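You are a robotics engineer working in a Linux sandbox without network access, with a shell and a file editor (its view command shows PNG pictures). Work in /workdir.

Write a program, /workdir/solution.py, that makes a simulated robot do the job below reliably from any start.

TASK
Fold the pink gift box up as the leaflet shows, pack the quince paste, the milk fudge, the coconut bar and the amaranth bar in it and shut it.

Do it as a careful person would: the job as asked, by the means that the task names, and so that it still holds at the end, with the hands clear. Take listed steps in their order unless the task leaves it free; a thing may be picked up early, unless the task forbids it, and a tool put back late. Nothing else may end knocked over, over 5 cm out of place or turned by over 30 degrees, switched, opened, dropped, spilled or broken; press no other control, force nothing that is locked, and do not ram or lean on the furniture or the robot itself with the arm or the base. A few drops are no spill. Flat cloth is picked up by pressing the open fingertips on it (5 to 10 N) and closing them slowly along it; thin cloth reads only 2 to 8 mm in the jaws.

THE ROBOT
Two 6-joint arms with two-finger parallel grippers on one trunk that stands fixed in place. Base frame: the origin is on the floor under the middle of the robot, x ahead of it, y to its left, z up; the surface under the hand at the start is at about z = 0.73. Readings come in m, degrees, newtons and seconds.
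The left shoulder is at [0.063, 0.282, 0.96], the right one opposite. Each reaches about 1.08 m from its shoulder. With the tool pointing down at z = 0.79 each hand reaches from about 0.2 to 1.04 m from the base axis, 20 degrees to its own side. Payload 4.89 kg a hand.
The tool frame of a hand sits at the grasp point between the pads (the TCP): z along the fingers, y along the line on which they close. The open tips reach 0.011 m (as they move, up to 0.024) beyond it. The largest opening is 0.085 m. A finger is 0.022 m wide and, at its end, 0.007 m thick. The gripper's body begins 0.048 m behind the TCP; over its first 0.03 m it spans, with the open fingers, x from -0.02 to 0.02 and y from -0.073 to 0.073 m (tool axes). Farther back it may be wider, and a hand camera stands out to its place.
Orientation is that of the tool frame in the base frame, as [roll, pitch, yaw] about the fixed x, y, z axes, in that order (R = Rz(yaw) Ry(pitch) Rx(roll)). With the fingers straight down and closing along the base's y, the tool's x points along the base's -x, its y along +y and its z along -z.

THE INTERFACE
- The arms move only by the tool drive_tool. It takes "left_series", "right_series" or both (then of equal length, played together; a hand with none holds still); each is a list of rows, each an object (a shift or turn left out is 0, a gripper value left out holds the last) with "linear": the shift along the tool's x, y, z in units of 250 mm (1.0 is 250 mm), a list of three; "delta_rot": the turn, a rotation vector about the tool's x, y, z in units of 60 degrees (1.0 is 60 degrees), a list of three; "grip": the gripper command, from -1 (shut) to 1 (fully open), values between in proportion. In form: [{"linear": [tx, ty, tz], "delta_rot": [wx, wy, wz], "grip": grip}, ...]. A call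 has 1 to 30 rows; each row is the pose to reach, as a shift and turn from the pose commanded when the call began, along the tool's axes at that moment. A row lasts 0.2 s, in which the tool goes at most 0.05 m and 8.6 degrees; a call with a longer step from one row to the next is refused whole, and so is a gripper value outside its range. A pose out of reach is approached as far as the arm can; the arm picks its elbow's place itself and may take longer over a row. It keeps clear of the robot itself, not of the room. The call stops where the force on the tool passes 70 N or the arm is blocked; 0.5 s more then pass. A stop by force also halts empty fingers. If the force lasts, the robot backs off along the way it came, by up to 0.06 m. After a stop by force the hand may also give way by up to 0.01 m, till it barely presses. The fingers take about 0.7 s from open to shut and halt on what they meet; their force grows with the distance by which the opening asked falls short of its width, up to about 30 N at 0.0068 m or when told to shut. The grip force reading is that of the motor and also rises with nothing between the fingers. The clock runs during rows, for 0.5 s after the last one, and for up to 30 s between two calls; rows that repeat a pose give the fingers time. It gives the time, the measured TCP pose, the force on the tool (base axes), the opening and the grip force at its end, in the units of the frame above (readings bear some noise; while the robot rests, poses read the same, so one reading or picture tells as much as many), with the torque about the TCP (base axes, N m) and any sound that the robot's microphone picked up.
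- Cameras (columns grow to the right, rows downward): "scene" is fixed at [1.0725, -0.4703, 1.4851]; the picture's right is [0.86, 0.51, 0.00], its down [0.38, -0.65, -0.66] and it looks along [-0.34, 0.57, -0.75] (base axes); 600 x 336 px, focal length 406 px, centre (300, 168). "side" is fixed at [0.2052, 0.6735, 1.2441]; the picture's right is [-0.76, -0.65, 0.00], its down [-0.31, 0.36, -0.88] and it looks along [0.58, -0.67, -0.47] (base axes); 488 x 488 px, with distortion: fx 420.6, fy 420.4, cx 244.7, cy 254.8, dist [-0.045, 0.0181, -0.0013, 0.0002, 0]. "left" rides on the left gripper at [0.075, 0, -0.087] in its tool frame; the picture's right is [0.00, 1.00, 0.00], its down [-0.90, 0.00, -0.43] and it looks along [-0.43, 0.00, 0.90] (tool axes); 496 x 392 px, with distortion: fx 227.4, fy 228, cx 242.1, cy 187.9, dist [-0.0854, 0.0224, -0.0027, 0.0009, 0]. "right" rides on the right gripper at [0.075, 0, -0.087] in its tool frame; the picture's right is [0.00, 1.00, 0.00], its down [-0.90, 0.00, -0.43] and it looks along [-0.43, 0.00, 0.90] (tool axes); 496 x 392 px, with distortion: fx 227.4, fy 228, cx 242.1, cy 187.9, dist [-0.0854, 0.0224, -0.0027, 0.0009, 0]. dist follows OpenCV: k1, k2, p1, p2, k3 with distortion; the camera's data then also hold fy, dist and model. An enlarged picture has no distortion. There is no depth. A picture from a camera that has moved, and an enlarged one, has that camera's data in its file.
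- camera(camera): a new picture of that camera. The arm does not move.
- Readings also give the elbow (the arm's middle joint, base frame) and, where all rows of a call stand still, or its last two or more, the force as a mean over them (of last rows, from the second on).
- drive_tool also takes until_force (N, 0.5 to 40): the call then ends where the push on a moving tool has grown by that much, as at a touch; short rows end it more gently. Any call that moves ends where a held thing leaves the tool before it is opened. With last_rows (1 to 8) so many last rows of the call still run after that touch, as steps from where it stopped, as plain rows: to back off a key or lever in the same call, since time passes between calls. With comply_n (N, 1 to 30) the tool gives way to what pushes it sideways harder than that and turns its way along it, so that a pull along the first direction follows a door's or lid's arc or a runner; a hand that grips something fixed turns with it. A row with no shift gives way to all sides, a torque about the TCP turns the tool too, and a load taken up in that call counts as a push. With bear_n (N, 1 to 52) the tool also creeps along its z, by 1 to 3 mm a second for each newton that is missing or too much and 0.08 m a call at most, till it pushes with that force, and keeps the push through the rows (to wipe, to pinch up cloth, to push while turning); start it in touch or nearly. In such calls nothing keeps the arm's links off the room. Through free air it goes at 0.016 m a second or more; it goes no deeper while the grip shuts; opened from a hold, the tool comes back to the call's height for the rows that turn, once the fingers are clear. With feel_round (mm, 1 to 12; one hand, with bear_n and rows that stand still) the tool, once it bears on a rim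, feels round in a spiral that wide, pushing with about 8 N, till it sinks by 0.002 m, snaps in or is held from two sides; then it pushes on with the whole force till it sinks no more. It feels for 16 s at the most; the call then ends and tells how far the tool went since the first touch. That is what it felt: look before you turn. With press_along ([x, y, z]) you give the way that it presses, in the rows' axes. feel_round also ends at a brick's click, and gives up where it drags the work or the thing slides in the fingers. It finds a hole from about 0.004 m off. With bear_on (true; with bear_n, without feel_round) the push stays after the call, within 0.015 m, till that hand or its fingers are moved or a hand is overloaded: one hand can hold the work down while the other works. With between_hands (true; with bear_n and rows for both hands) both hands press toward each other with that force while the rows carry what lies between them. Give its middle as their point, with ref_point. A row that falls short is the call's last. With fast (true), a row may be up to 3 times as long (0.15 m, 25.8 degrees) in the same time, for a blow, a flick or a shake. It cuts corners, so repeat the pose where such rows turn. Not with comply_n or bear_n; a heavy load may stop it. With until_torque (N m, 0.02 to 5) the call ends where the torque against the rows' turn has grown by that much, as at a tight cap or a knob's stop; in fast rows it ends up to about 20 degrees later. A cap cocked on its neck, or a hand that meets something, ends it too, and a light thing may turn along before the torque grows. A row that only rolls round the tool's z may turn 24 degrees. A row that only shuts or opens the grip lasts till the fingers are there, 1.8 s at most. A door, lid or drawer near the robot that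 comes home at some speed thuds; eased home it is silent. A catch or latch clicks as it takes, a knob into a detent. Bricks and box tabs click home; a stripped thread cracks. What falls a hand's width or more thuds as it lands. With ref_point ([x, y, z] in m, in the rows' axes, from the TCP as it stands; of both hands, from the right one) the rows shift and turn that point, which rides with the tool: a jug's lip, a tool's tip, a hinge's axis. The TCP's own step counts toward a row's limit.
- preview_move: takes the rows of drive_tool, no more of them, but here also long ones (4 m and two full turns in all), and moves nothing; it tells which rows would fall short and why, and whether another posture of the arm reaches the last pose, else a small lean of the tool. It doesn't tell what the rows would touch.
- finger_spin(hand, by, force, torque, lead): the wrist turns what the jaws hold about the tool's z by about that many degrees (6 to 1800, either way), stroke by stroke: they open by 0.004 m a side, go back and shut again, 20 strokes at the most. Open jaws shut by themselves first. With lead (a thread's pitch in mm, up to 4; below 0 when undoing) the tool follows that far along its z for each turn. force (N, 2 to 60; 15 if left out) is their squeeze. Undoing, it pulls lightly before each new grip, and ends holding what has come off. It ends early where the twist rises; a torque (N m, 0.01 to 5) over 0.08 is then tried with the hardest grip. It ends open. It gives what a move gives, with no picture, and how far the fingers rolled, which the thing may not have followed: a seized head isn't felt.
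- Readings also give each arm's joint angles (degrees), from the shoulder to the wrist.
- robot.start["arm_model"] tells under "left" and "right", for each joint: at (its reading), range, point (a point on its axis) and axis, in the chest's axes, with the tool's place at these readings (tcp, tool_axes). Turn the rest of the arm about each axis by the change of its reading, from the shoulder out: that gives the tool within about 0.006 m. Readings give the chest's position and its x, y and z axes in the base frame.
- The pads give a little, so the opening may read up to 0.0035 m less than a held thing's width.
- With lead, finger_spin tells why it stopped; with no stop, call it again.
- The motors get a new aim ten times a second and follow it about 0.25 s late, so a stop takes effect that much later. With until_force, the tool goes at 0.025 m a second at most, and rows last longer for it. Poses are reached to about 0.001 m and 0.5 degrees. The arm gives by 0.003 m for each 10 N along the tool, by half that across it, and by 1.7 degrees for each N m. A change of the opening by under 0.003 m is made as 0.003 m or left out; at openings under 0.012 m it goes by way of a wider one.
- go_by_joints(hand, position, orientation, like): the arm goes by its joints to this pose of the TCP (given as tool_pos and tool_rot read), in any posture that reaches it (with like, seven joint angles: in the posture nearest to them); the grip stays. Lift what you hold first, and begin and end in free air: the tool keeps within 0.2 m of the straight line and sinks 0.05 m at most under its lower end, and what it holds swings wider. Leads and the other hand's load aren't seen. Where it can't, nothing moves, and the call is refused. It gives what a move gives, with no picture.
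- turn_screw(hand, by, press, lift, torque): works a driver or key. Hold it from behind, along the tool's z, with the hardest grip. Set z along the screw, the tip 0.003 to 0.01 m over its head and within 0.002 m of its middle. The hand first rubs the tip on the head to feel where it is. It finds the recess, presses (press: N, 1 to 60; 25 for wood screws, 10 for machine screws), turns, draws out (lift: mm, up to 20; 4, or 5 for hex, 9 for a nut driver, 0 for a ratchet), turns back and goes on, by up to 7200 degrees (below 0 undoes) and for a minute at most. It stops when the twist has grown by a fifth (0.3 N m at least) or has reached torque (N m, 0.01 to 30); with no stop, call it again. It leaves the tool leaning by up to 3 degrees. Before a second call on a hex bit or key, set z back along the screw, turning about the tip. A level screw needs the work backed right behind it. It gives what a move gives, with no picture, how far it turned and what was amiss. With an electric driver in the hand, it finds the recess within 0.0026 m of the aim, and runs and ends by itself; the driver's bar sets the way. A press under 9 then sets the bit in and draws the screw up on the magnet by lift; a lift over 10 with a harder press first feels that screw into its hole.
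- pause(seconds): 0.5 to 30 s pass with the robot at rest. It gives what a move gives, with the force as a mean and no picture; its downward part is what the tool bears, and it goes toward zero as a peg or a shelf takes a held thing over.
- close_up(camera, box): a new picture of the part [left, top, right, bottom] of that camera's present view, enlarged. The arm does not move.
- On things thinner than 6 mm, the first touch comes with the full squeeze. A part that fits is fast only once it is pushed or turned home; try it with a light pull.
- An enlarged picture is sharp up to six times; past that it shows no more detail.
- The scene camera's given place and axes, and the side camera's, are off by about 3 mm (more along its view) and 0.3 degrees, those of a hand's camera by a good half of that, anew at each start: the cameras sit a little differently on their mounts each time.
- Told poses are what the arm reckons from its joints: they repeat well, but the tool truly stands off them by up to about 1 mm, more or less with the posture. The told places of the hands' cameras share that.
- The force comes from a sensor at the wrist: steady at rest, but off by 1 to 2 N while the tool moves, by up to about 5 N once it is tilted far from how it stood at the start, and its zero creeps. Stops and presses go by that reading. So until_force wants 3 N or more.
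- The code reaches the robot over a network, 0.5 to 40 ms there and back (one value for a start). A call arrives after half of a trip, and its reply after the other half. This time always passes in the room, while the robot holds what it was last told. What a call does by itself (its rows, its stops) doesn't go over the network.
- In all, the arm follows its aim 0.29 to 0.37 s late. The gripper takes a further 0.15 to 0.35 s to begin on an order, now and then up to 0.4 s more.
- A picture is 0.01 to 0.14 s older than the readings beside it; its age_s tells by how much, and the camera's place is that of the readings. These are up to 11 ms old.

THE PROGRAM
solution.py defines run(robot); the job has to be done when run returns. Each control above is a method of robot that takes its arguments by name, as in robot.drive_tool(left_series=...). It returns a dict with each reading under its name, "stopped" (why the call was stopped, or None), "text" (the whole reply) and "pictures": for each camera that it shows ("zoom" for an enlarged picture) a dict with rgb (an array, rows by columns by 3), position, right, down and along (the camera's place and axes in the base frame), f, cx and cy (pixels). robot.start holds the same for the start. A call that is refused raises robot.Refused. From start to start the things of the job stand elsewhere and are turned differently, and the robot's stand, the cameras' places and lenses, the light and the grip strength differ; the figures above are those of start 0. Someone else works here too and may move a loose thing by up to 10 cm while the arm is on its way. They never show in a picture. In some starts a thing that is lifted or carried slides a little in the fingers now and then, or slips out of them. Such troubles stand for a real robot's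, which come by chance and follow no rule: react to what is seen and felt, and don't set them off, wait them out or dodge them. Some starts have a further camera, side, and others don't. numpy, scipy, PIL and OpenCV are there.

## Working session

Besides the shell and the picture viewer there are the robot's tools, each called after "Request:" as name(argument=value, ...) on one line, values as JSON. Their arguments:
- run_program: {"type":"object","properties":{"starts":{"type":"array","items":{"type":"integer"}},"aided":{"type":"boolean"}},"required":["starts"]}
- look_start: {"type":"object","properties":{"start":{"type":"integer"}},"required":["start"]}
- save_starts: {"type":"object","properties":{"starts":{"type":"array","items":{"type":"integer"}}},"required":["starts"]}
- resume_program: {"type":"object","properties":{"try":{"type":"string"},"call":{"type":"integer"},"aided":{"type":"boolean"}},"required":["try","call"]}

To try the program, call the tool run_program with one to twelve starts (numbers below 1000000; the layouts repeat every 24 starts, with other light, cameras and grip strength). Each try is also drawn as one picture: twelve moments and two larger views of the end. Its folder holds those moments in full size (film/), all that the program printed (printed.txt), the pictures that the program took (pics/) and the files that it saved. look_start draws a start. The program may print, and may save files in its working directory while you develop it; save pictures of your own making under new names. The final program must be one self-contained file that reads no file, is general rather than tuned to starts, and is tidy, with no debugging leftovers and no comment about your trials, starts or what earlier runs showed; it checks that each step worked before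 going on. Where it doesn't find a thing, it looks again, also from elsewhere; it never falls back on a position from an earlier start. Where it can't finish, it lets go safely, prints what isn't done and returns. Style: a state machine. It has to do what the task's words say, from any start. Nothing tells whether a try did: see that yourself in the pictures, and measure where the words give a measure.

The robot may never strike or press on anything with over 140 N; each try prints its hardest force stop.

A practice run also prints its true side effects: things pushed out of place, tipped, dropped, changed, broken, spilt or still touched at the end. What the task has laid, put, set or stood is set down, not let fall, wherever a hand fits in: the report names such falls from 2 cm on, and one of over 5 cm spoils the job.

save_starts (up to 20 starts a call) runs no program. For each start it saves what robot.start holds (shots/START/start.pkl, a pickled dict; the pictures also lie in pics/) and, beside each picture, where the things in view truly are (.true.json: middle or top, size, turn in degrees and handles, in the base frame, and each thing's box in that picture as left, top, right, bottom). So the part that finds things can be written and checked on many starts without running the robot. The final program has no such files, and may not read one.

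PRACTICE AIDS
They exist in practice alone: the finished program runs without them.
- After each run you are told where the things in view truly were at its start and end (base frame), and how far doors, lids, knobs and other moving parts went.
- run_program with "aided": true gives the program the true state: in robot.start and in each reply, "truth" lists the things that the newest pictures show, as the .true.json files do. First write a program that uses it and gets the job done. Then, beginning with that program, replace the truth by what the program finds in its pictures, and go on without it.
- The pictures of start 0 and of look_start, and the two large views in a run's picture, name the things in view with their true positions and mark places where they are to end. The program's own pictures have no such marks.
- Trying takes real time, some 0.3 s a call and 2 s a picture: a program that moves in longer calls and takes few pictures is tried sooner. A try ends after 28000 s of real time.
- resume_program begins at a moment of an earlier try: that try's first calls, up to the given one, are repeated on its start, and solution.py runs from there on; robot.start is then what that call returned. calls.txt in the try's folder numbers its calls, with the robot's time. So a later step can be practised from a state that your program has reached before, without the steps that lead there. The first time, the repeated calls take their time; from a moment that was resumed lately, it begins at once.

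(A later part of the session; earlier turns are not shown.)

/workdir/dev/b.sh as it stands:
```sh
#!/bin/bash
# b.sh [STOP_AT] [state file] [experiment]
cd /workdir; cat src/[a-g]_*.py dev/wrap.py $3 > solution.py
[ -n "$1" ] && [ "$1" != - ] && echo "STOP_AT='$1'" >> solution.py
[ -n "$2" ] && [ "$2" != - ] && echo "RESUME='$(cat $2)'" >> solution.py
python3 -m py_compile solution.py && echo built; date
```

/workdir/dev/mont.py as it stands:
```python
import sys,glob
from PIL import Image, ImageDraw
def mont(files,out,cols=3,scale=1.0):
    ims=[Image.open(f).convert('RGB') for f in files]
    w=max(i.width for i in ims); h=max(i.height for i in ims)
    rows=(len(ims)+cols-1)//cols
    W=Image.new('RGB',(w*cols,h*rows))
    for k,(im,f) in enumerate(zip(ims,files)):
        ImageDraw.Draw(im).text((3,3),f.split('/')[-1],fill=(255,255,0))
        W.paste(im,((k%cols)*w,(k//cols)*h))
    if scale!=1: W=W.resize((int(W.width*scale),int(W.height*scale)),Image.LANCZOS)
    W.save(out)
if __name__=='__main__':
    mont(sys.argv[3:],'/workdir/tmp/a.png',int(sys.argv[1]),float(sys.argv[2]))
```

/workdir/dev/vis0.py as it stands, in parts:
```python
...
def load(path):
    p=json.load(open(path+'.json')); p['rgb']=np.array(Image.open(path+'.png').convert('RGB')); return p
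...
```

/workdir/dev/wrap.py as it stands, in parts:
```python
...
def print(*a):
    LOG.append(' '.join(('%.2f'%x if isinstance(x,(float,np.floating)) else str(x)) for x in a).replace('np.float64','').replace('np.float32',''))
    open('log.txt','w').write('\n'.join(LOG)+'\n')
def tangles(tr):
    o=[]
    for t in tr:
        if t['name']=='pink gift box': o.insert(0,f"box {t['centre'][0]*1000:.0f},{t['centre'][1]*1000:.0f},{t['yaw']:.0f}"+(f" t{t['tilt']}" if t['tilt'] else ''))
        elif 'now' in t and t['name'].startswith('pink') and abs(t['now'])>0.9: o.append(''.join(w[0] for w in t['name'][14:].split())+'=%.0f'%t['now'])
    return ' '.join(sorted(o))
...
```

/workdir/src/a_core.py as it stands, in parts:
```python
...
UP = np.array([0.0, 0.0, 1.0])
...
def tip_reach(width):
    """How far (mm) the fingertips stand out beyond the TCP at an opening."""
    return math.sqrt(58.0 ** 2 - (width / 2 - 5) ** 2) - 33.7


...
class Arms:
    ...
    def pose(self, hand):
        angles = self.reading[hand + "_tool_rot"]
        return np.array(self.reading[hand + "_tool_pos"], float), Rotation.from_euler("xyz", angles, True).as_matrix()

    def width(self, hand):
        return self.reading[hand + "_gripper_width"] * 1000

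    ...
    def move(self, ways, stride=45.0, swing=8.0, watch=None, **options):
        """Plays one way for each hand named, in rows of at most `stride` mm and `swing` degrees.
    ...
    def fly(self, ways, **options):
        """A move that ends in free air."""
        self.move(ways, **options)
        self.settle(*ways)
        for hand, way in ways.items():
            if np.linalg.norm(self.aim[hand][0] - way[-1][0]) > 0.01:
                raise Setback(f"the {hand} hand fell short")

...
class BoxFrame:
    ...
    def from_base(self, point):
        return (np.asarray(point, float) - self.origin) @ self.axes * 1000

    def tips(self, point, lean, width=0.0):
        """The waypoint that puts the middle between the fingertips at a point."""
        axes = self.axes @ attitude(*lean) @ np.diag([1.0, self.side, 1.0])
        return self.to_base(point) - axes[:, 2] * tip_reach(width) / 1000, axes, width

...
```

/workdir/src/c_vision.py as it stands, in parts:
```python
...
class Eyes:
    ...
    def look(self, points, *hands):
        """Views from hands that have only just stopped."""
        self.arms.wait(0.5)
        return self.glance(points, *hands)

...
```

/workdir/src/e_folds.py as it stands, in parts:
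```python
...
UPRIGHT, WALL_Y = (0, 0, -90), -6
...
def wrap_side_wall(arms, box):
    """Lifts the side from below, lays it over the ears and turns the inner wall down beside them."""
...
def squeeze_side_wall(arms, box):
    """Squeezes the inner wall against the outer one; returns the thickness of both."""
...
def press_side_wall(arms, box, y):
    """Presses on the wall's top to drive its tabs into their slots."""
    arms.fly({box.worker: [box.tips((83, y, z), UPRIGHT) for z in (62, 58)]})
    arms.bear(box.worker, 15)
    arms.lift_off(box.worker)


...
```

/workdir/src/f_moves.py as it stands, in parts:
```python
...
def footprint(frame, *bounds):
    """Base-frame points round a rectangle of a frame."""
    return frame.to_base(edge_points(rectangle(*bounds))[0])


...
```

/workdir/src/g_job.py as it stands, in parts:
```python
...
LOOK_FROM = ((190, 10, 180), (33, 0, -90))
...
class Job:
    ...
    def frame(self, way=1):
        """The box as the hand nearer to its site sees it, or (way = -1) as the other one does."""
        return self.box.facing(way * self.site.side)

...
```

View /workdir/runs/072_start44/film.png

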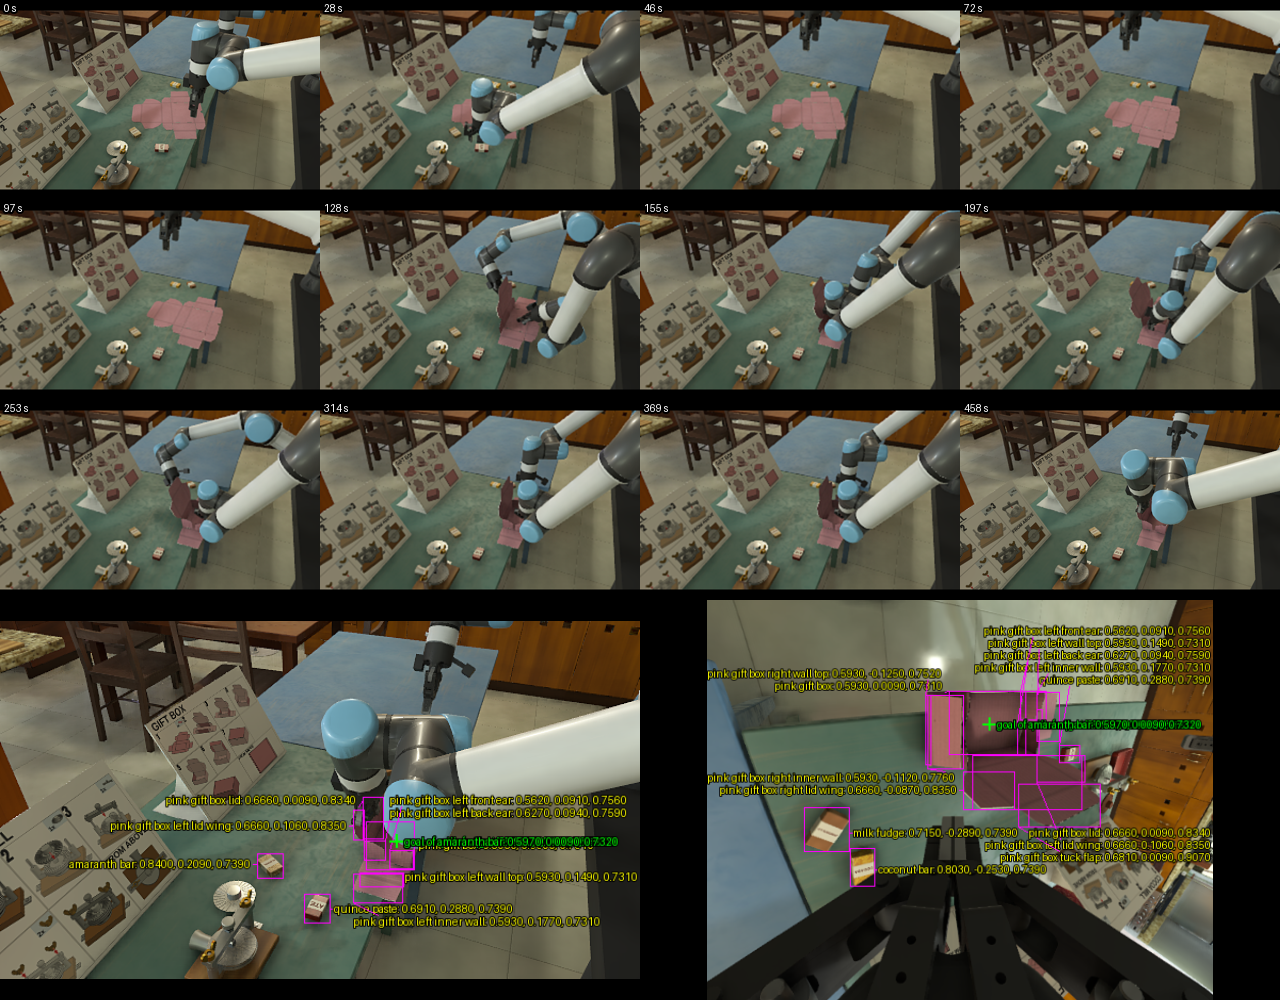

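```bash
cd /workdir && sed -n 143,165p runs/072_start44/calls.txt | tr '\n' ';'; echo; ls runs/072_start44/pics | tr '\n' ' ' | cut -c1-1500; python3 - <<'P'
import json
R=json.load(open('/workdir/runs/072_start44/looks.json'))
for i,r in enumerate(R):
    if 125<r['n']<225: print(i,r['n'],r['hand'],' '.join(''.join(w[0] for w in t['name'][14:].split())+'=%.0f'%t['now'] for t in r['truth'] if 'now' in t and t['name'].startswith('pink')),[ (t['centre'],t['yaw'],t['tilt']) for t in r['truth'] if t['name']=='pink gift box'])
P
cat dev/x54.py | head -40
```

```text
143 266.6 s close_up;144 268.4 s drive_tool;145 270.0 s drive_tool;146 273.3 s drive_tool;147 275.1 s drive_tool;148 278.6 s drive_tool;149 280.2 s drive_tool;150 281.6 s drive_tool;151 282.9 s drive_tool;152 284.5 s drive_tool;153 286.8 s drive_tool;154 288.0 s drive_tool;155 289.1 s drive_tool;156 291.3 s drive_tool;157 292.5 s drive_tool;158 293.8 s drive_tool;159 296.0 s drive_tool;160 297.2 s drive_tool;161 298.9 s drive_tool;162 299.9 s pause;163 299.9 s close_up;164 300.9 s drive_tool;165 302.7 s drive_tool;
000_left.json 000_left.png 000_right.json 000_right.png 000_scene.json 000_scene.png 000_side.json 000_side.png 001_left.json 001_left.png 002_right.json 002_right.png 005_zoom.json 005_zoom.png 007_zoom.json 007_zoom.png 011_zoom.json 011_zoom.png 012_zoom.json 012_zoom.png 016_zoom.json 016_zoom.png 017_zoom.json 017_zoom.png 023_zoom.json 023_zoom.png 027_zoom.json 027_zoom.png 043_zoom.json 043_zoom.png 045_zoom.json 045_zoom.png 050_zoom.json 050_zoom.png 051_zoom.json 051_zoom.png 061_zoom.json 061_zoom.png 064_zoom.json 064_zoom.png 069_zoom.json 069_zoom.png 070_zoom.json 070_zoom.png 080_zoom.json 080_zoom.png 083_zoom.json 083_zoom.png 087_zoom.json 087_zoom.png 088_zoom.json 088_zoom.png 091_zoom.json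 091_zoom.png 092_zoom.json 092_zoom.png 097_zoom.json 097_zoom.png 098_zoom.json 098_zoom.png 113_zoom.json 113_zoom.png 126_zoom.json 126_zoom.png 145_zoom.json 145_zoom.png 164_zoom.json 164_zoom.png 174_zoom.json 174_zoom.png 196_zoom.json 196_zoom.png 215_zoom.json 215_zoom.png 235_zoom.json 235_zoom.png 256_zoom.json 256_zoom.png 278_zoom.json 278_zoom.png 285_zoom.json 285_zoom.png 287_zoom.json 287_zoom.png 290_zoom.json 290_zoom.png 292_zoom.json 292_zoom.png 297_zoom.json 297_zoom.png 298_zoom.json 298_zoom.png 306_zoom.json 306_zoom.png 307_zoom.json 307_zoom.png 
27 135 right fw=90 lfe=93 low=0 lbe=88 lwt=-0 bw=76 rfe=93 liw=0 rbe=88 l=-15 [([0.595, -0.002, 0.731], -90.0, 0)]
28 143 right fw=90 lfe=93 lbe=88 low=0 bw=84 lwt=-0 rfe=93 l=0 llw=0 liw=0 [([0.595, -0.001, 0.731], -90.0, 0)]
29 163 right fw=90 lfe=93 lbe=88 low=0 lwt=-0 bw=83 rfe=90 riw=104 rwt=74 l=-1 [([0.595, -0.001, 0.731], -90.0, 0)]
30 181 right fw=90 lfe=93 lbe=88 low=0 bw=84 lwt=-0 rfe=89 l=-2 llw=0 liw=0 [([0.595, -0.002, 0.731], -90.0, 0)]
31 199 right fw=90 lfe=93 lbe=88 low=0 lwt=-0 bw=82 rfe=92 l=-2 liw=0 llw=0 [([0.595, -0.001, 0.731], -90.0, 0)]
32 219 right fw=90 lfe=93 lbe=88 low=0 lwt=-0 bw=81 rfe=92 l=-2 liw=0 llw=0 [([0.595, -0.001, 0.731], -90.0, 0)]
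def experiment(job,spy):
    a=job.arms; job.survey(); job.stand_by(); rng=np.random.default_rng(1)
    flip=int(job.box.origin[1]*1000)%2
    def ask(h,w):
        r=spy.r.drive_tool(**{h+'_series':[{'grip':float(2*w/85-1)}]}); a.reading=r; return '*' if r['stopped'] else ''
    for name in ('milk fudge','amaranth bar','quince paste'):
        for span in ((58.,34.) if name[0]=='q' else (58.,)):
          for attempt in range(2):
            s=job.sweets[name]; nb=job.neighbours(name)
            G=[g for g in grips_on(s,HANDS,(6,18,30),[span]) if job.reaches(g) and nb(g.fingers())>2]
            if not G and name[0]!='q': span=34.; G=[g for g in grips_on(s,HANDS,(6,18,30),[span]) if job.reaches(g) and nb(g.fingers())>2]
            if not G: break
            g=max(G,key=lambda g:20*(g.hand==job.nearest_hand(s))-g.tilt/6); h=g.hand
            a.fly({h:[g.open_at(130)]})
            try:
                for heights in ((100,140),(40,70,100)): g=job.sight_sweet(name,g,heights)
            except Setback: print(name,'moved'); job.survey(); job.stand_by(); continue
            a.fly({h:[g.open_at(30)]}); a.fly({h:[g.open_at(0)]},stride=16)
            d=span*(0.12 if name[0]=='q' else 0.065)
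            o=[]; dent=False
            for pre in ((5,20) if flip else (20,5)):
                o.append(f'| +{pre}:')
                for k in range(6 if name[0]=='q' else 13):
                    gj=g.moved(g.to_base((rng.uniform(-1.2,1.2),0,0)),g.yaw+rng.uniform(-1.5,1.5))
                    ask(h,span+20)
                    a.move({h:[gj.at(0,span+pre)]*3})
                    st=ask(h,span-d); f0=a.squeeze(h); a.wait(0.5)
                    o.append(f'{a.squeeze(h):.1f}{st}'+(f'({f0})' if f0>a.squeeze(h)+2 else ''))
                    if a.squeeze(h)<0.9: dent=True; break
                if dent: break
            print(name[:3],int(span),g.tilt,*o)
            ask(h,span+20); a.move({h:[g.open_at(0)]*2}); a.fly({h:[g.open_at(130)]}); job.stand_by()
            break
```

```bash
cd /workdir && cat > dev/x73.py <<'P'
def experiment(job,spy):
    a=job.arms; box=job.frame(1); move=a.move; k=[0]
    def show(tag):
        T={}
        for c in ('left','side','scene'):
            r=spy.r.camera(camera=c)
            for t in r['truth']: T[t['name']]=t
        h=box.worker; p,R=a.pose(h); tip=box.from_base(p+R[:,2]*tip_reach(a.width(h))/1000)
        print(k[0],tag,tip.round(1),f'w={a.width(h):.1f}',(box.axes.T@np.array(a.reading[h+'_ft_force'])).round(1),tangles(T.values())); k[0]+=1
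    a.fly({box.worker:[box.tips(*LOOK_FROM)]})
    def slow(ways,stride=45.,swing=8.,watch=None,**o):
        way=ways[box.worker]
        if stride==6:
            for w in way: move({box.worker:[w]},stride,swing,watch,**o); show('down')
        else: move(ways,stride,swing,watch,**o); show(f's{stride}')
    a.move=slow
    wrap_side_wall(a,box); print(squeeze_side_wall(a,box))
    press_side_wall(a,box,WALL_Y)
P
dev/b.sh - runs/072_start44/state_143.b64 dev/x73.py; python3 dev/mont.py 3 0.8 runs/072_start44/pics/{174,196,215,235,256,278}_zoom.png
```

```text
built
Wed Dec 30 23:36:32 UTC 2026
```

Request:
resume_program(try="072_start44", call=143, aided=true)

```text
start 44: the program ran to its end; ended at 299 s after 75 calls; force stops 0; side effects: sweets box front is still touched; picture: runs/073_start44/film.png
truly, at the start (base frame, m): pink gift box middle [0.687, -0.026, 0.731], turned -67.0 degrees; quince paste middle [0.69, 0.252, 0.739], turned -162.0 degrees; pink gift box inside top [0.691, -0.024, 0.732], turned -67.0 degrees; milk fudge middle [0.715, -0.289, 0.739], turned 136.0 degrees; coconut bar middle [0.803, -0.253, 0.739], turned 172.0 degrees; amaranth bar middle [0.84, 0.209, 0.739], turned -30.0 degrees; pink gift box right front ear middle [0.657, -0.155, 0.731], turned to -0.0 degrees (shut 90.0, open 0.0); pink gift box left inner wall middle [0.621, 0.129, 0.731], turned to 0.0 degrees (shut 90.0, open 0.0); pink gift box left wall top middle [0.632, 0.103, 0.731], turned to 0.0 degrees (shut 90.0, open 0.0); pink gift box front wall middle [0.615, -0.057, 0.731], turned to 0.0 degrees (shut 90.0, open 0.0); pink gift box right inner wall middle [0.753, -0.181, 0.731], turned to 0.0 degrees (shut 90.0, open 0.0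); pink gift box right wall top middle [0.742, -0.155, 0.731], turned to 0.0 degrees (shut 90.0, open 0.0); pink gift box right outer wall middle [0.731, -0.129, 0.731], turned to -0.0 degrees (shut 90.0, open 0.0); pink gift box left outer wall middle [0.643, 0.077, 0.731], turned to -0.0 degrees (shut 90.0, open 0.0); brass wing nut middle [0.79, 0.397, 0.83], turned -90.0 degrees; pink gift box left front ear middle [0.574, 0.042, 0.731], turned to -0.0 degrees (shut 90.0, open 0.0)
truly, at the end (base frame, m): pink gift box middle [0.595, -0.001, 0.731], turned -89.0 degrees; quince paste middle [0.691, 0.288, 0.739], turned -90.0 degrees; pink gift box inside top [0.599, -0.001, 0.732], turned -89.0 degrees; milk fudge middle [0.715, -0.289, 0.739], turned 136.0 degrees; coconut bar middle [0.803, -0.253, 0.739], turned 172.0 degrees; amaranth bar middle [0.84, 0.209, 0.739], turned -30.0 degrees; pink gift box right wall top middle [0.596, -0.085, 0.783], turned to 91.1 degrees (shut 90.0, open 0.0); pink gift box front wall middle [0.542, -0.002, 0.757], turned to 89.9 degrees (shut 90.0, open 0.0); pink gift box left front ear middle [0.564, 0.08, 0.756], turned to 93.1 degrees (shut 90.0, open 0.0); pink gift box right inner wall middle [0.596, -0.083, 0.757], turned to 89.4 degrees (shut 90.0, open 0.0); pink gift box right outer wall middle [0.596, -0.087, 0.757], turned to 89.5 degrees (shut 90.0, open 0.0); pink gift box right lid wing middle [0.655, -0.098, 0.837], turned to 0.0 degrees (shut 90.0, open 0.0); pink gift box right front ear middle [0.566, -0.085, 0.755], turned to 89.5 degrees (shut 90.0, open 0.0); pink gift box right back ear middle [0.628, -0.085, 0.757], turned to 89.4 degrees (shut 90.0, open 0.0); pink gift box left back ear middle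 [0.626, 0.083, 0.757], turned to 87.8 degrees (shut 90.0, open 0.0); pink gift box left outer wall middle [0.594, 0.111, 0.731], turned to 0.2 degrees (shut 90.0, open 0.0)
truly, parts that move: pink gift box right front ear turns from 90 (shut) to 0 (open) degrees: -0 at the start, -37.6 to 159.3 on the way, 89.5 at the end; pink gift box left inner wall turns from 90 (shut) to 0 (open) degrees: 0 at the start, 0 to 0.1 on the way, 0 at the end; pink gift box left wall top turns from 90 (shut) to 0 (open) degrees: 0 at the start, -0.1 to 0 on the way, -0 at the end; pink gift box front wall turns from 90 (shut) to 0 (open) degrees: 0 at the start, 0 to 152.2 on the way, 89.9 at the end; pink gift box right inner wall turns from 90 (shut) to 0 (open) degrees: 0 at the start, 0 to 107 on the way, 89.4 at the end; pink gift box right wall top turns from 90 (shut) to 0 (open) degrees: 0 at the start, -0.1 to 102.8 on the way, 91.1 at the end; pink gift box right outer wall turns from 90 (shut) to 0 (open) degrees: -0 at the start, -0 to 90.5 on the way, 89.5 at the end; pink gift box left outer wall turns from 90 (shut) to 0 (open) degrees: -0 at the start, -0 to 0.2 on the way, 0.2 at the end
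```

View /workdir/tmp/a.png

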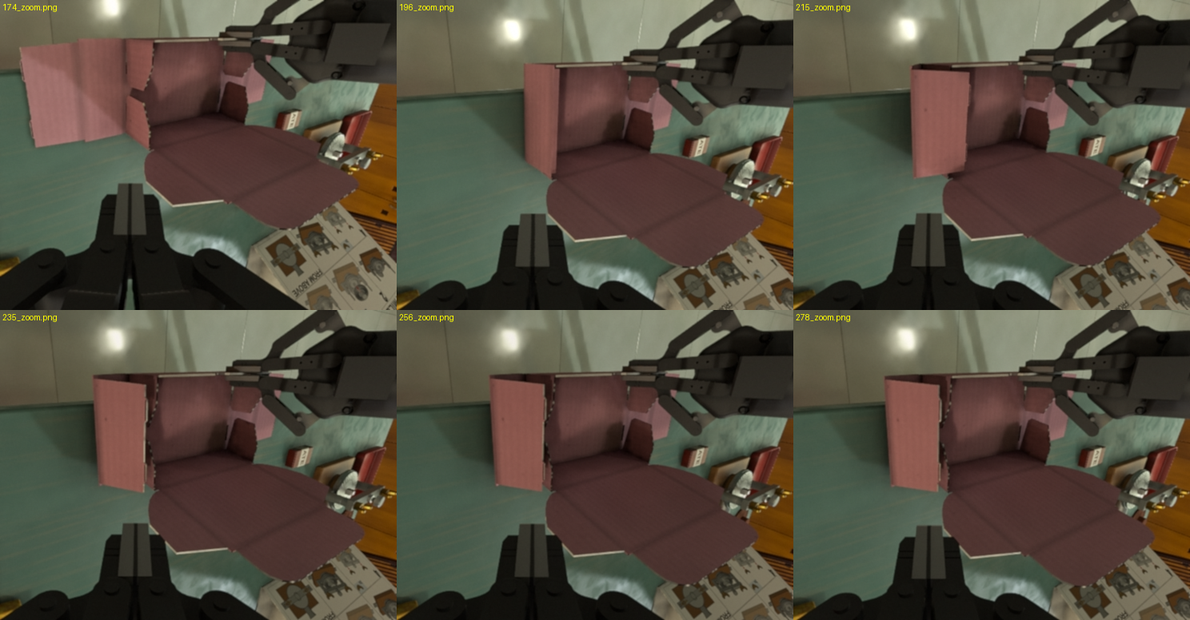

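```bash
cd /workdir && cat runs/073_start44/log.txt | cut -c1-230; grep -h 'SIDE_WALLS' runs/07[02]_start*/log.txt | grep 'bw=' | cut -d' ' -f6- | tr '\n' ';'; echo; for d in runs/07[02]_start*; do echo -n "${d##*_start}:"; awk '/^#.* SIDE_WALLS/{printf " %s", $1} /^#.* SLIDE/{printf " %s", $1}' $d/log.txt | awk '{for(i=2;i<=NF;i++){printf " %d", substr($i,2)-substr($(i-1),2)}}'; echo -n " | "; grep -h 'click' $d/log.txt | sed 's/.*side_walls\///; s/_side_wall  heard://' | tr '\n' ';'; echo; done
```

```text
0 s45.0 [209.9 -39.8 -14.4] w=0.0 [ 0.1 -0.3  0.2] box 595,-1,-90 bw=84 fw=90 lbe=88 lfe=93 rfe=93
1 s20 [114.7  -4.7  75.3] w=54.5 [ 1.  -0.6  0. ] box 596,-1,-89 fw=90 lbe=88 lfe=93 rbe=88 rfe=93 riw=7 row=81 rwt=15
2 s15 [75.8 -5.3 52.1] w=54.8 [-0.5 -0.7  1.3] box 596,-1,-89 fw=90 lbe=88 lfe=93 rbe=90 rfe=93 riw=14 row=90 rwt=72
3 down [72.6 -5.8 43.1] w=54.5 [-0.  -0.3  1.4] box 595,-1,-89 fw=90 lbe=88 lfe=93 rbe=90 rfe=93 riw=12 row=90 rwt=88
4 down [71.8 -5.1 35.3] w=54.8 [-0.1 -0.5  1.6] box 595,-1,-89 bw=84 fw=90 lbe=88 lfe=93 rbe=90 rfe=93 riw=20 row=90 rwt=93
5 down [68.6 -5.2 27.9] w=54.8 [-0.4 -0.9  1.4] box 595,-1,-89 bw=85 fw=90 lbe=88 lfe=93 rbe=90 rfe=93 riw=25 row=90 rwt=96
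6 down [64.8 -5.7 25.8] w=46.9 [-1.2 -0.7  0.9] box 595,-2,-90 bw=85 fw=90 lbe=88 lfe=93 rbe=90 rfe=93 riw=25 row=90 rwt=98
7 down [67.3 -5.6 21.8] w=39.9 [-1.2 -0.8  1.1] box 595,-2,-90 bw=86 fw=90 lbe=88 lfe=93 rbe=90 rfe=93 riw=30 row=90 rwt=101
8 down [70.5 -5.5 15.9] w=34.7 [-1.  -0.8  1.4] box 595,-2,-90 bw=86 fw=90 lbe=88 lfe=93 rbe=90 rfe=92 riw=39 row=90 rwt=102
9 down [73.8 -5.8  9.6] w=28.1 [-1.5 -0.5  1.6] box 595,-2,-90 bw=86 fw=90 lbe=88 lfe=93 rbe=90 rfe=92 riw=50 row=90 rwt=103
10 down [76.6 -5.8  7.6] w=22.1 [-1.3 -0.4  0.8] box 595,-2,-90 bw=86 fw=90 lbe=88 lfe=93 rbe=90 rfe=92 riw=58 row=90 rwt=103
11 down [76.6 -5.8  7.7] w=22.1 [-1.5 -0.6  0.5] box 595,-2,-90 bw=86 fw=90 lbe=88 lfe=93 rbe=90 rfe=91 riw=58 row=90 rwt=103
12 s45.0 [83.3 -5.5  8.5] w=6.3 [ 1.5 -0.6  5.1] box 595,-1,-90 fw=90 lbe=88 lfe=93 rbe=90 rfe=90 riw=107 row=90 rwt=73
13 s45.0 [83.7 -5.6  7.6] w=14.5 [-0.9 -0.8  0.6] box 595,-2,-90 fw=90 lbe=88 lfe=93 rbe=89 rfe=90 riw=96 row=90 rwt=83
14 s25 [83.9 -5.9 61.8] w=14.5 [-0.4 -0.7 -0.3] box 595,-2,-89 fw=90 lbe=88 lfe=93 rbe=89 rfe=90 riw=96 row=90 rwt=83
6.30
15 s45.0 [82.3 -5.6 57.6] w=0.0 [-0.5 -0.7  0.4] box 595,-1,-90 fw=90 lbe=88 lfe=93 rbe=89 rfe=90 riw=96 row=90 rwt=84
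   ! 163 bear/slow  heard: click, click
16 s45.0 [82.1 -5.5 53.2] w=0.0 [-1.3 -3.5 16.5] box 595,-1,-89 fw=90 lbe=88 lfe=93 rbe=89 rfe=90 riw=89 row=90 rwt=91
17 s8 [82.3 -5.6 68.7] w=0.0 [-0.3 -0.4 -0.1] box 595,-1,-89 fw=90 lbe=88 lfe=93 rbe=89 rfe=90 riw=89 row=90 rwt=91
[299s #164] end
bw=90/87 l=0/2;bw=87/87 l=0/0;bw=90/86 l=-8/-1;bw=87/86 l=0/0;bw=90/86 l=-8/-1;bw=90/87 l=0/2;bw=87/87 l=0/1;bw=87/86 l=0/-0;bw=87/86 l=0/-0;bw=90/87 l=0/2;bw=87/86 l=0/-2;bw=87/86 l=0/2;bw=87/87 l=0/-1;bw=90/87 l=0/2;bw=87/86 l=0/2;bw=87/86 l=0/1;bw=87/87 l=0/1;bw=87/86 l=0/2;bw=90/87 l=0/2;bw=90/84 l=-8/0;bw=90/87 l=0/2;bw=90/86 l=-8/-3;
13: 8 14 18 |    ! 197 press_side_wall/bear  heard: click, click;   ! 215 press_side_wall/bear  heard: click, click;
15: 8 14 18 |    ! 199 press_side_wall/bear  heard: click, click;   ! 217 press_side_wall/bear  heard: click, click;
20: 8 15 19 |    ! 177 press_side_wall/bear  heard: click, click;   ! 196 press_side_wall/bear  heard: click, click;
22: 8 15 18 |    ! 200 press_side_wall/bear  heard: click, click;   ! 218 press_side_wall/bear  heard: click, click;
23: 8 15 18 |    ! 238 press_side_wall/bear  heard: click, click;   ! 256 press_side_wall/bear  heard: click, click;
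30: 8 16 19 |    ! 178 press_side_wall/bear  heard: click, click;   ! 197 press_side_wall/bear  heard: click, click;
31: 8 14 18 |    ! 223 press_side_wall/bear  heard: click, click;   ! 241 press_side_wall/bear  heard: click, click;
32: 8 14 18 |    ! 222 press_side_wall/bear  heard: click, click;   ! 240 press_side_wall/bear  heard: click, click;
33: 8 15 18 |    ! 304 press_side_wall/bear  heard: click, click;   ! 322 press_side_wall/bear  heard: click, click;
34: 8 15 18 |    ! 200 press_side_wall/bear  heard: click, click;   ! 218 press_side_wall/bear  heard: click, click;
35: 8 15 18 |    ! 154 press_side_wall/bear  heard: click, click;   ! 172 press_side_wall/bear  heard: click, click;
36: 8 15 18 |    ! 215 press_side_wall/bear  heard: click, click;   ! 233 press_side_wall/bear  heard: click, click;
37: 8 15 19 |    ! 177 press_side_wall/bear  heard: click, click;   ! 196 press_side_wall/bear  heard: click, click;
38: 8 14 18 |    ! 220 press_side_wall/bear  heard: click, click;   ! 238 press_side_wall/bear  heard: click, click;
39: 8 14 18 |    ! 222 press_side_wall/bear  heard: click, click;   ! 240 press_side_wall/bear  heard: click, click;
40: 8 15 18 |    ! 177 press_side_wall/bear  heard: click, click;   ! 195 press_side_wall/bear  heard: click, click;
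41: 8 14 19 |    ! 223 press_side_wall/bear  heard: click, click;   ! 242 press_side_wall/bear  heard: click, click;
42: 8 14 18 |    ! 179 press_side_wall/bear  heard: click, click;   ! 197 press_side_wall/bear  heard: click, click;
43: 8 15 18 |    ! 200 press_side_wall/bear  heard: click, click;   ! 218 press_side_wall/bear  heard: click, click;
44: 8 20 18 18 20 39 | 
45: 8 14 18 |    ! 236 press_side_wall/bear  heard: click, click;   ! 254 press_side_wall/bear  heard: click, click;
47: 8 15 19 |    ! 200 press_side_wall/bear  heard: click, click;   ! 219 press_side_wall/bear  heard: click, click;
```

```bash
cd /workdir && grep -h 'BACK_WALL' runs/07[02]_start*/log.txt | cut -d' ' -f5- | tr '\n' ';'; echo; cat > dev/x74.py <<'P'
def experiment(job,spy):
    a=job.arms; box=job.frame(1); move=a.move; k=[0]
    def show(tag):
        T={}
        for c in ('left','scene'):
            r=spy.r.camera(camera=c)
            for t in r['truth']: T[t['name']]=t
        h=box.worker; p,R=a.pose(h); tip=box.from_base(p+R[:,2]*tip_reach(a.width(h))/1000)
        print(k[0],tag,tip.round(1),f'w={a.width(h):.1f}',(box.axes.T@np.array(a.reading[h+'_ft_force'])).round(1),tangles(T.values()).replace('lbe=88 lfe=93','')); k[0]+=1
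    a.fly({box.worker:[box.tips(*LOOK_FROM)]}); wrap_side_wall(a,box)
    def slow(ways,stride=45.,swing=8.,watch=None,**o): move(ways,stride,swing,watch,**o); show(f's{stride}')
    a.move=slow
    print(squeeze_side_wall(a,box))
    for y in (WALL_Y,22,-28):
        if a.clicks<2: press_side_wall(a,box,y)
    a.fly({box.worker:[box.tips((120,-110,70),(50,-60,-60))]}); job.eyes.look(footprint(box,40,100,-60,60)+UP*0.03,box.worker)
    job.eyes.look(np.vstack([footprint(box,70,95,-60,60)+UP*z for z in (0,0.06)]),box.holder)
P
dev/b.sh - runs/072_start44/state_143.b64 dev/x74.py
```

```text
e(-1,0,0) bw=84/83 l=-16/-17;e(0,-0,0) bw=84/83 l=-16/-16;e(-1,-3,-0) bw=84/82 l=-16/-16;e(-1,-1,0) bw=84/83 l=-16/-16;e(0,-3,-0) bw=84/83 l=-16/-16;e(-0,-1,-0) bw=84/83 l=-16/-16;e(-0,-1,0) bw=84/83 l=-16/-17;e(0,-2,0) bw=84/83 l=-16/-16;e(-0,-2,0) bw=84/83 l=-16/-17;e(0,-1,1) bw=84/83 l=-16/-17;e(-1,-1,-0) bw=84/83 l=-16/-16;e(-1,-2,1) bw=84/83 l=-16/-16;e(0,-1,0) bw=84/83 l=-16/-16;e(0,-0,-0) bw=84/83 l=-16/-16;e(-0,-3,0) bw=84/82 l=-16/-16;e(1,-2,-1) bw=84/83 l=-16/-16;e(0,-1,1) bw=84/83 l=-16/-17;e(-1,-2,0) bw=84/83 l=-16/-16;e(1,-1,0) bw=84/83 l=-16/-17;e(-0,-3,0) bw=84/81 l=-16/-15;e(0,-3,1) bw=84/83 l=-16/-17;e(-1,-1,1) bw=84/83 l=-16/-16;
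built
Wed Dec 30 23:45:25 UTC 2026
```

Request:
resume_program(try="072_start44", call=143, aided=true)

```text
start 44: the program ran to its end; ended at 294 s after 32 calls; force stops 0; side effects: sweets box front is still touched; picture: runs/074_start44/film.png
truly, at the start (base frame, m): pink gift box middle [0.687, -0.026, 0.731], turned -67.0 degrees; quince paste middle [0.69, 0.252, 0.739], turned -162.0 degrees; pink gift box inside top [0.691, -0.024, 0.732], turned -67.0 degrees; milk fudge middle [0.715, -0.289, 0.739], turned 136.0 degrees; coconut bar middle [0.803, -0.253, 0.739], turned 172.0 degrees; amaranth bar middle [0.84, 0.209, 0.739], turned -30.0 degrees; pink gift box right front ear middle [0.657, -0.155, 0.731], turned to -0.0 degrees (shut 90.0, open 0.0); pink gift box left inner wall middle [0.621, 0.129, 0.731], turned to 0.0 degrees (shut 90.0, open 0.0); pink gift box left wall top middle [0.632, 0.103, 0.731], turned to 0.0 degrees (shut 90.0, open 0.0); pink gift box front wall middle [0.615, -0.057, 0.731], turned to 0.0 degrees (shut 90.0, open 0.0); pink gift box right inner wall middle [0.753, -0.181, 0.731], turned to 0.0 degrees (shut 90.0, open 0.0); pink gift box right wall top middle [0.742, -0.155, 0.731], turned to 0.0 degrees (shut 90.0, open 0.0); pink gift box right outer wall middle [0.731, -0.129, 0.731], turned to -0.0 degrees (shut 90.0, open 0.0); pink gift box left outer wall middle [0.643, 0.077, 0.731], turned to -0.0 degrees (shut 90.0, open 0.0); brass wing nut middle [0.79, 0.397, 0.83], turned -90.0 degrees; pink gift box left front ear middle [0.574, 0.042, 0.731], turned to -0.0 degrees (shut 90.0, open 0.0)
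truly, at the end (base frame, m): pink gift box middle [0.595, -0.002, 0.731], turned -90.0 degrees; quince paste middle [0.691, 0.288, 0.739], turned -90.0 degrees; pink gift box inside top [0.599, -0.001, 0.732], turned -90.0 degrees; milk fudge middle [0.715, -0.289, 0.739], turned 136.0 degrees; coconut bar middle [0.803, -0.253, 0.739], turned 172.0 degrees; amaranth bar middle [0.84, 0.209, 0.739], turned -30.0 degrees; pink gift box front wall middle [0.542, -0.002, 0.757], turned to 89.9 degrees (shut 90.0, open 0.0); pink gift box left front ear middle [0.564, 0.08, 0.756], turned to 93.1 degrees (shut 90.0, open 0.0); pink gift box left back ear middle [0.626, 0.083, 0.757], turned to 87.8 degrees (shut 90.0, open 0.0); pink gift box left outer wall middle [0.594, 0.11, 0.731], turned to 0.2 degrees (shut 90.0, open 0.0); pink gift box back wall middle [0.65, -0.001, 0.757], turned to 87.1 degrees (shut 90.0, open 0.0); pink gift box left wall top middle [0.594, 0.139, 0.731], turned to -0.0 degrees (shut 90.0, open 0.0); pink gift box right front ear middle [0.566, -0.085, 0.756], turned to 89.5 degrees (shut 90.0, open 0.0); pink gift box lid middle [0.655, -0.001, 0.835], turned to -0.3 degrees (shut 90.0, open 0.0); pink gift box left lid wing middle [0.654, 0.096, 0.837], turned to 0.0 degrees (shut 90.0, open 0.0); pink gift box right wall top middle [0.596, -0.085, 0.783], turned to 89.4 degrees (shut 90.0, open 0.0)
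truly, parts that move: pink gift box right front ear turns from 90 (shut) to 0 (open) degrees: -0 at the start, -0 to 92.6 on the way, 89.5 at the end; pink gift box left inner wall turns from 90 (shut) to 0 (open) degrees: 0 at the start, 0 to 0 on the way, 0 at the end; pink gift box left wall top turns from 90 (shut) to 0 (open) degrees: 0 at the start, 0 to 0 on the way, -0 at the end; pink gift box front wall turns from 90 (shut) to 0 (open) degrees: 0 at the start, 0 to 90.2 on the way, 89.9 at the end; pink gift box right inner wall turns from 90 (shut) to 0 (open) degrees: 0 at the start, 0 to 108.1 on the way, 89.8 at the end; pink gift box right wall top turns from 90 (shut) to 0 (open) degrees: 0 at the start, 0 to 94.7 on the way, 89.4 at the end; pink gift box right outer wall turns from 90 (shut) to 0 (open) degrees: -0 at the start, -0 to 90.5 on the way, 89.5 at the end; pink gift box left outer wall turns from 90 (shut) to 0 (open) degrees: -0 at the start, -0 to 0.2 on the way, 0.2 at the end
```

```bash
cd /workdir && cat runs/074_start44/log.txt | cut -c1-230; ls runs/074_start44/pics | tail -6
```

```text
0 s45.0 [83.4 -5.6  8.9] w=6.3 [1.6 0.8 0.6] box 595,-1,-90 fw=90  rbe=90 rfe=90 riw=108 row=90 rwt=72
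1 s45.0 [83.2 -5.8  7.7] w=14.5 [-0.8 -0.5  0.2] box 595,-2,-90 fw=90  rbe=89 rfe=90 riw=102 row=90 rwt=77
2 s25 [83.4 -5.6 62.5] w=14.5 [-0.7 -0.8 -0.1] box 595,-1,-89 fw=90  rbe=89 rfe=90 riw=102 row=90 rwt=77
6.30
3 s45.0 [83.2 -5.6 57.7] w=0.0 [-0.4 -0.4  0.6] box 595,-1,-89 fw=90  rbe=89 rfe=90 riw=102 row=90 rwt=77
   ! 155 bear/slow  heard: click, click
4 s45.0 [82.2 -5.6 53.3] w=0.0 [-0.7 -4.4 14.5] box 595,-1,-89 fw=90  rbe=90 rfe=90 riw=90 row=90 rwt=89
5 s8 [83.2 -5.6 68.5] w=0.0 [-0.6 -0.7 -0.5] box 595,-1,-89 fw=90  rbe=89 rfe=90 riw=90 row=90 rwt=89
6 s45.0 [ 119.7 -110.4   71.2] w=0.0 [-0.7 -2.  -0.8] box 595,-2,-89 bw=87 fw=90  rfe=90 riw=90
[294s #161] end
205_scene.json
205_scene.png
207_zoom.json
207_zoom.png
209_zoom.json
209_zoom.png
```

```bash
cd /workdir; ls; wc -l src/*.py; cat dev/b.sh; cat dev/lg.sh
```

```text
__pycache__
dev
pics
runs
shots
solution.py
src
src_before_tidy
start0
tmp
  236 src/a_core.py
   74 src/b_card.py
  262 src/c_vision.py
  133 src/d_scene.py
  301 src/e_folds.py
  208 src/f_moves.py
  521 src/g_job.py
 1735 total
#!/bin/bash
# b.sh [STOP_AT] [state file] [experiment]
cd /workdir; cat src/[a-g]_*.py dev/wrap.py $3 > solution.py
[ -n "$1" ] && [ "$1" != - ] && echo "STOP_AT='$1'" >> solution.py
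[ -n "$2" ] && [ "$2" != - ] && echo "RESUME='$(cat $2)'" >> solution.py
python3 -m py_compile solution.py && echo built; date
#!/bin/bash
# lg.sh RUN : only the unusual lines of each log
for d in /workdir/runs/$1_start*; do echo "== ${d##*_}: $(grep -c PARK $d/log.txt) parks, $(grep -c '^#.* DRAG' $d/log.txt) drags, $(tail -1 $d/log.txt)"; 
python3 - $d/log.txt <<'P'
import sys,re
for l in open(sys.argv[1]):
    l=l.rstrip()
    if l.startswith('[') or re.search(r'heard: click, click$',l) or ('wrap_side_wall' in l and 'left the tool' in l): continue
    if l.startswith('   pinch'):
        if not 1.5<float(re.search(r'w=([-\d.]+)',l)[1])<2.5: print(l)
        continue
    if l.startswith('   pick'):
        m=re.search(r'F=([-\d.]+)',l); e=re.findall(r'\[ ?([-\d.]+) +([-\d.]+)\]$',l)
        if 'None' in l or not e or max(abs(float(x)) for x in e[0])>4 or not (1.2 if ' qui ' in l else 5.5)<float(m[1])<(5 if ' qui ' in l else 14): print(l[:150])
        continue
    if l.startswith('#'):
        m=re.search(r'e\((-?\d+),(-?\d+),(-?\d+)\)',l); odd=m and max(abs(int(x)) for x in m.groups())>3
        for a,b in re.findall(r'=(-?\d+)/(-?\d+)',l): odd=odd or abs(int(a)-int(b))>13
        m=re.search(r' (qui|mil|coc|ama) \[ ?([-\d.]+) +([-\d.]+)\] (-?\d+)',l)
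        if m: odd=odd or abs(abs(float(m[2]))-35)>4 or min(abs(float(m[3])-24.5),abs(float(m[3])+16.5))>4 or abs(int(m[4]))>6
        if odd or 'RECOVER' in l or 'GIVE' in l: print(l[:170])
        continue
    print(l[:190])
P
done
```

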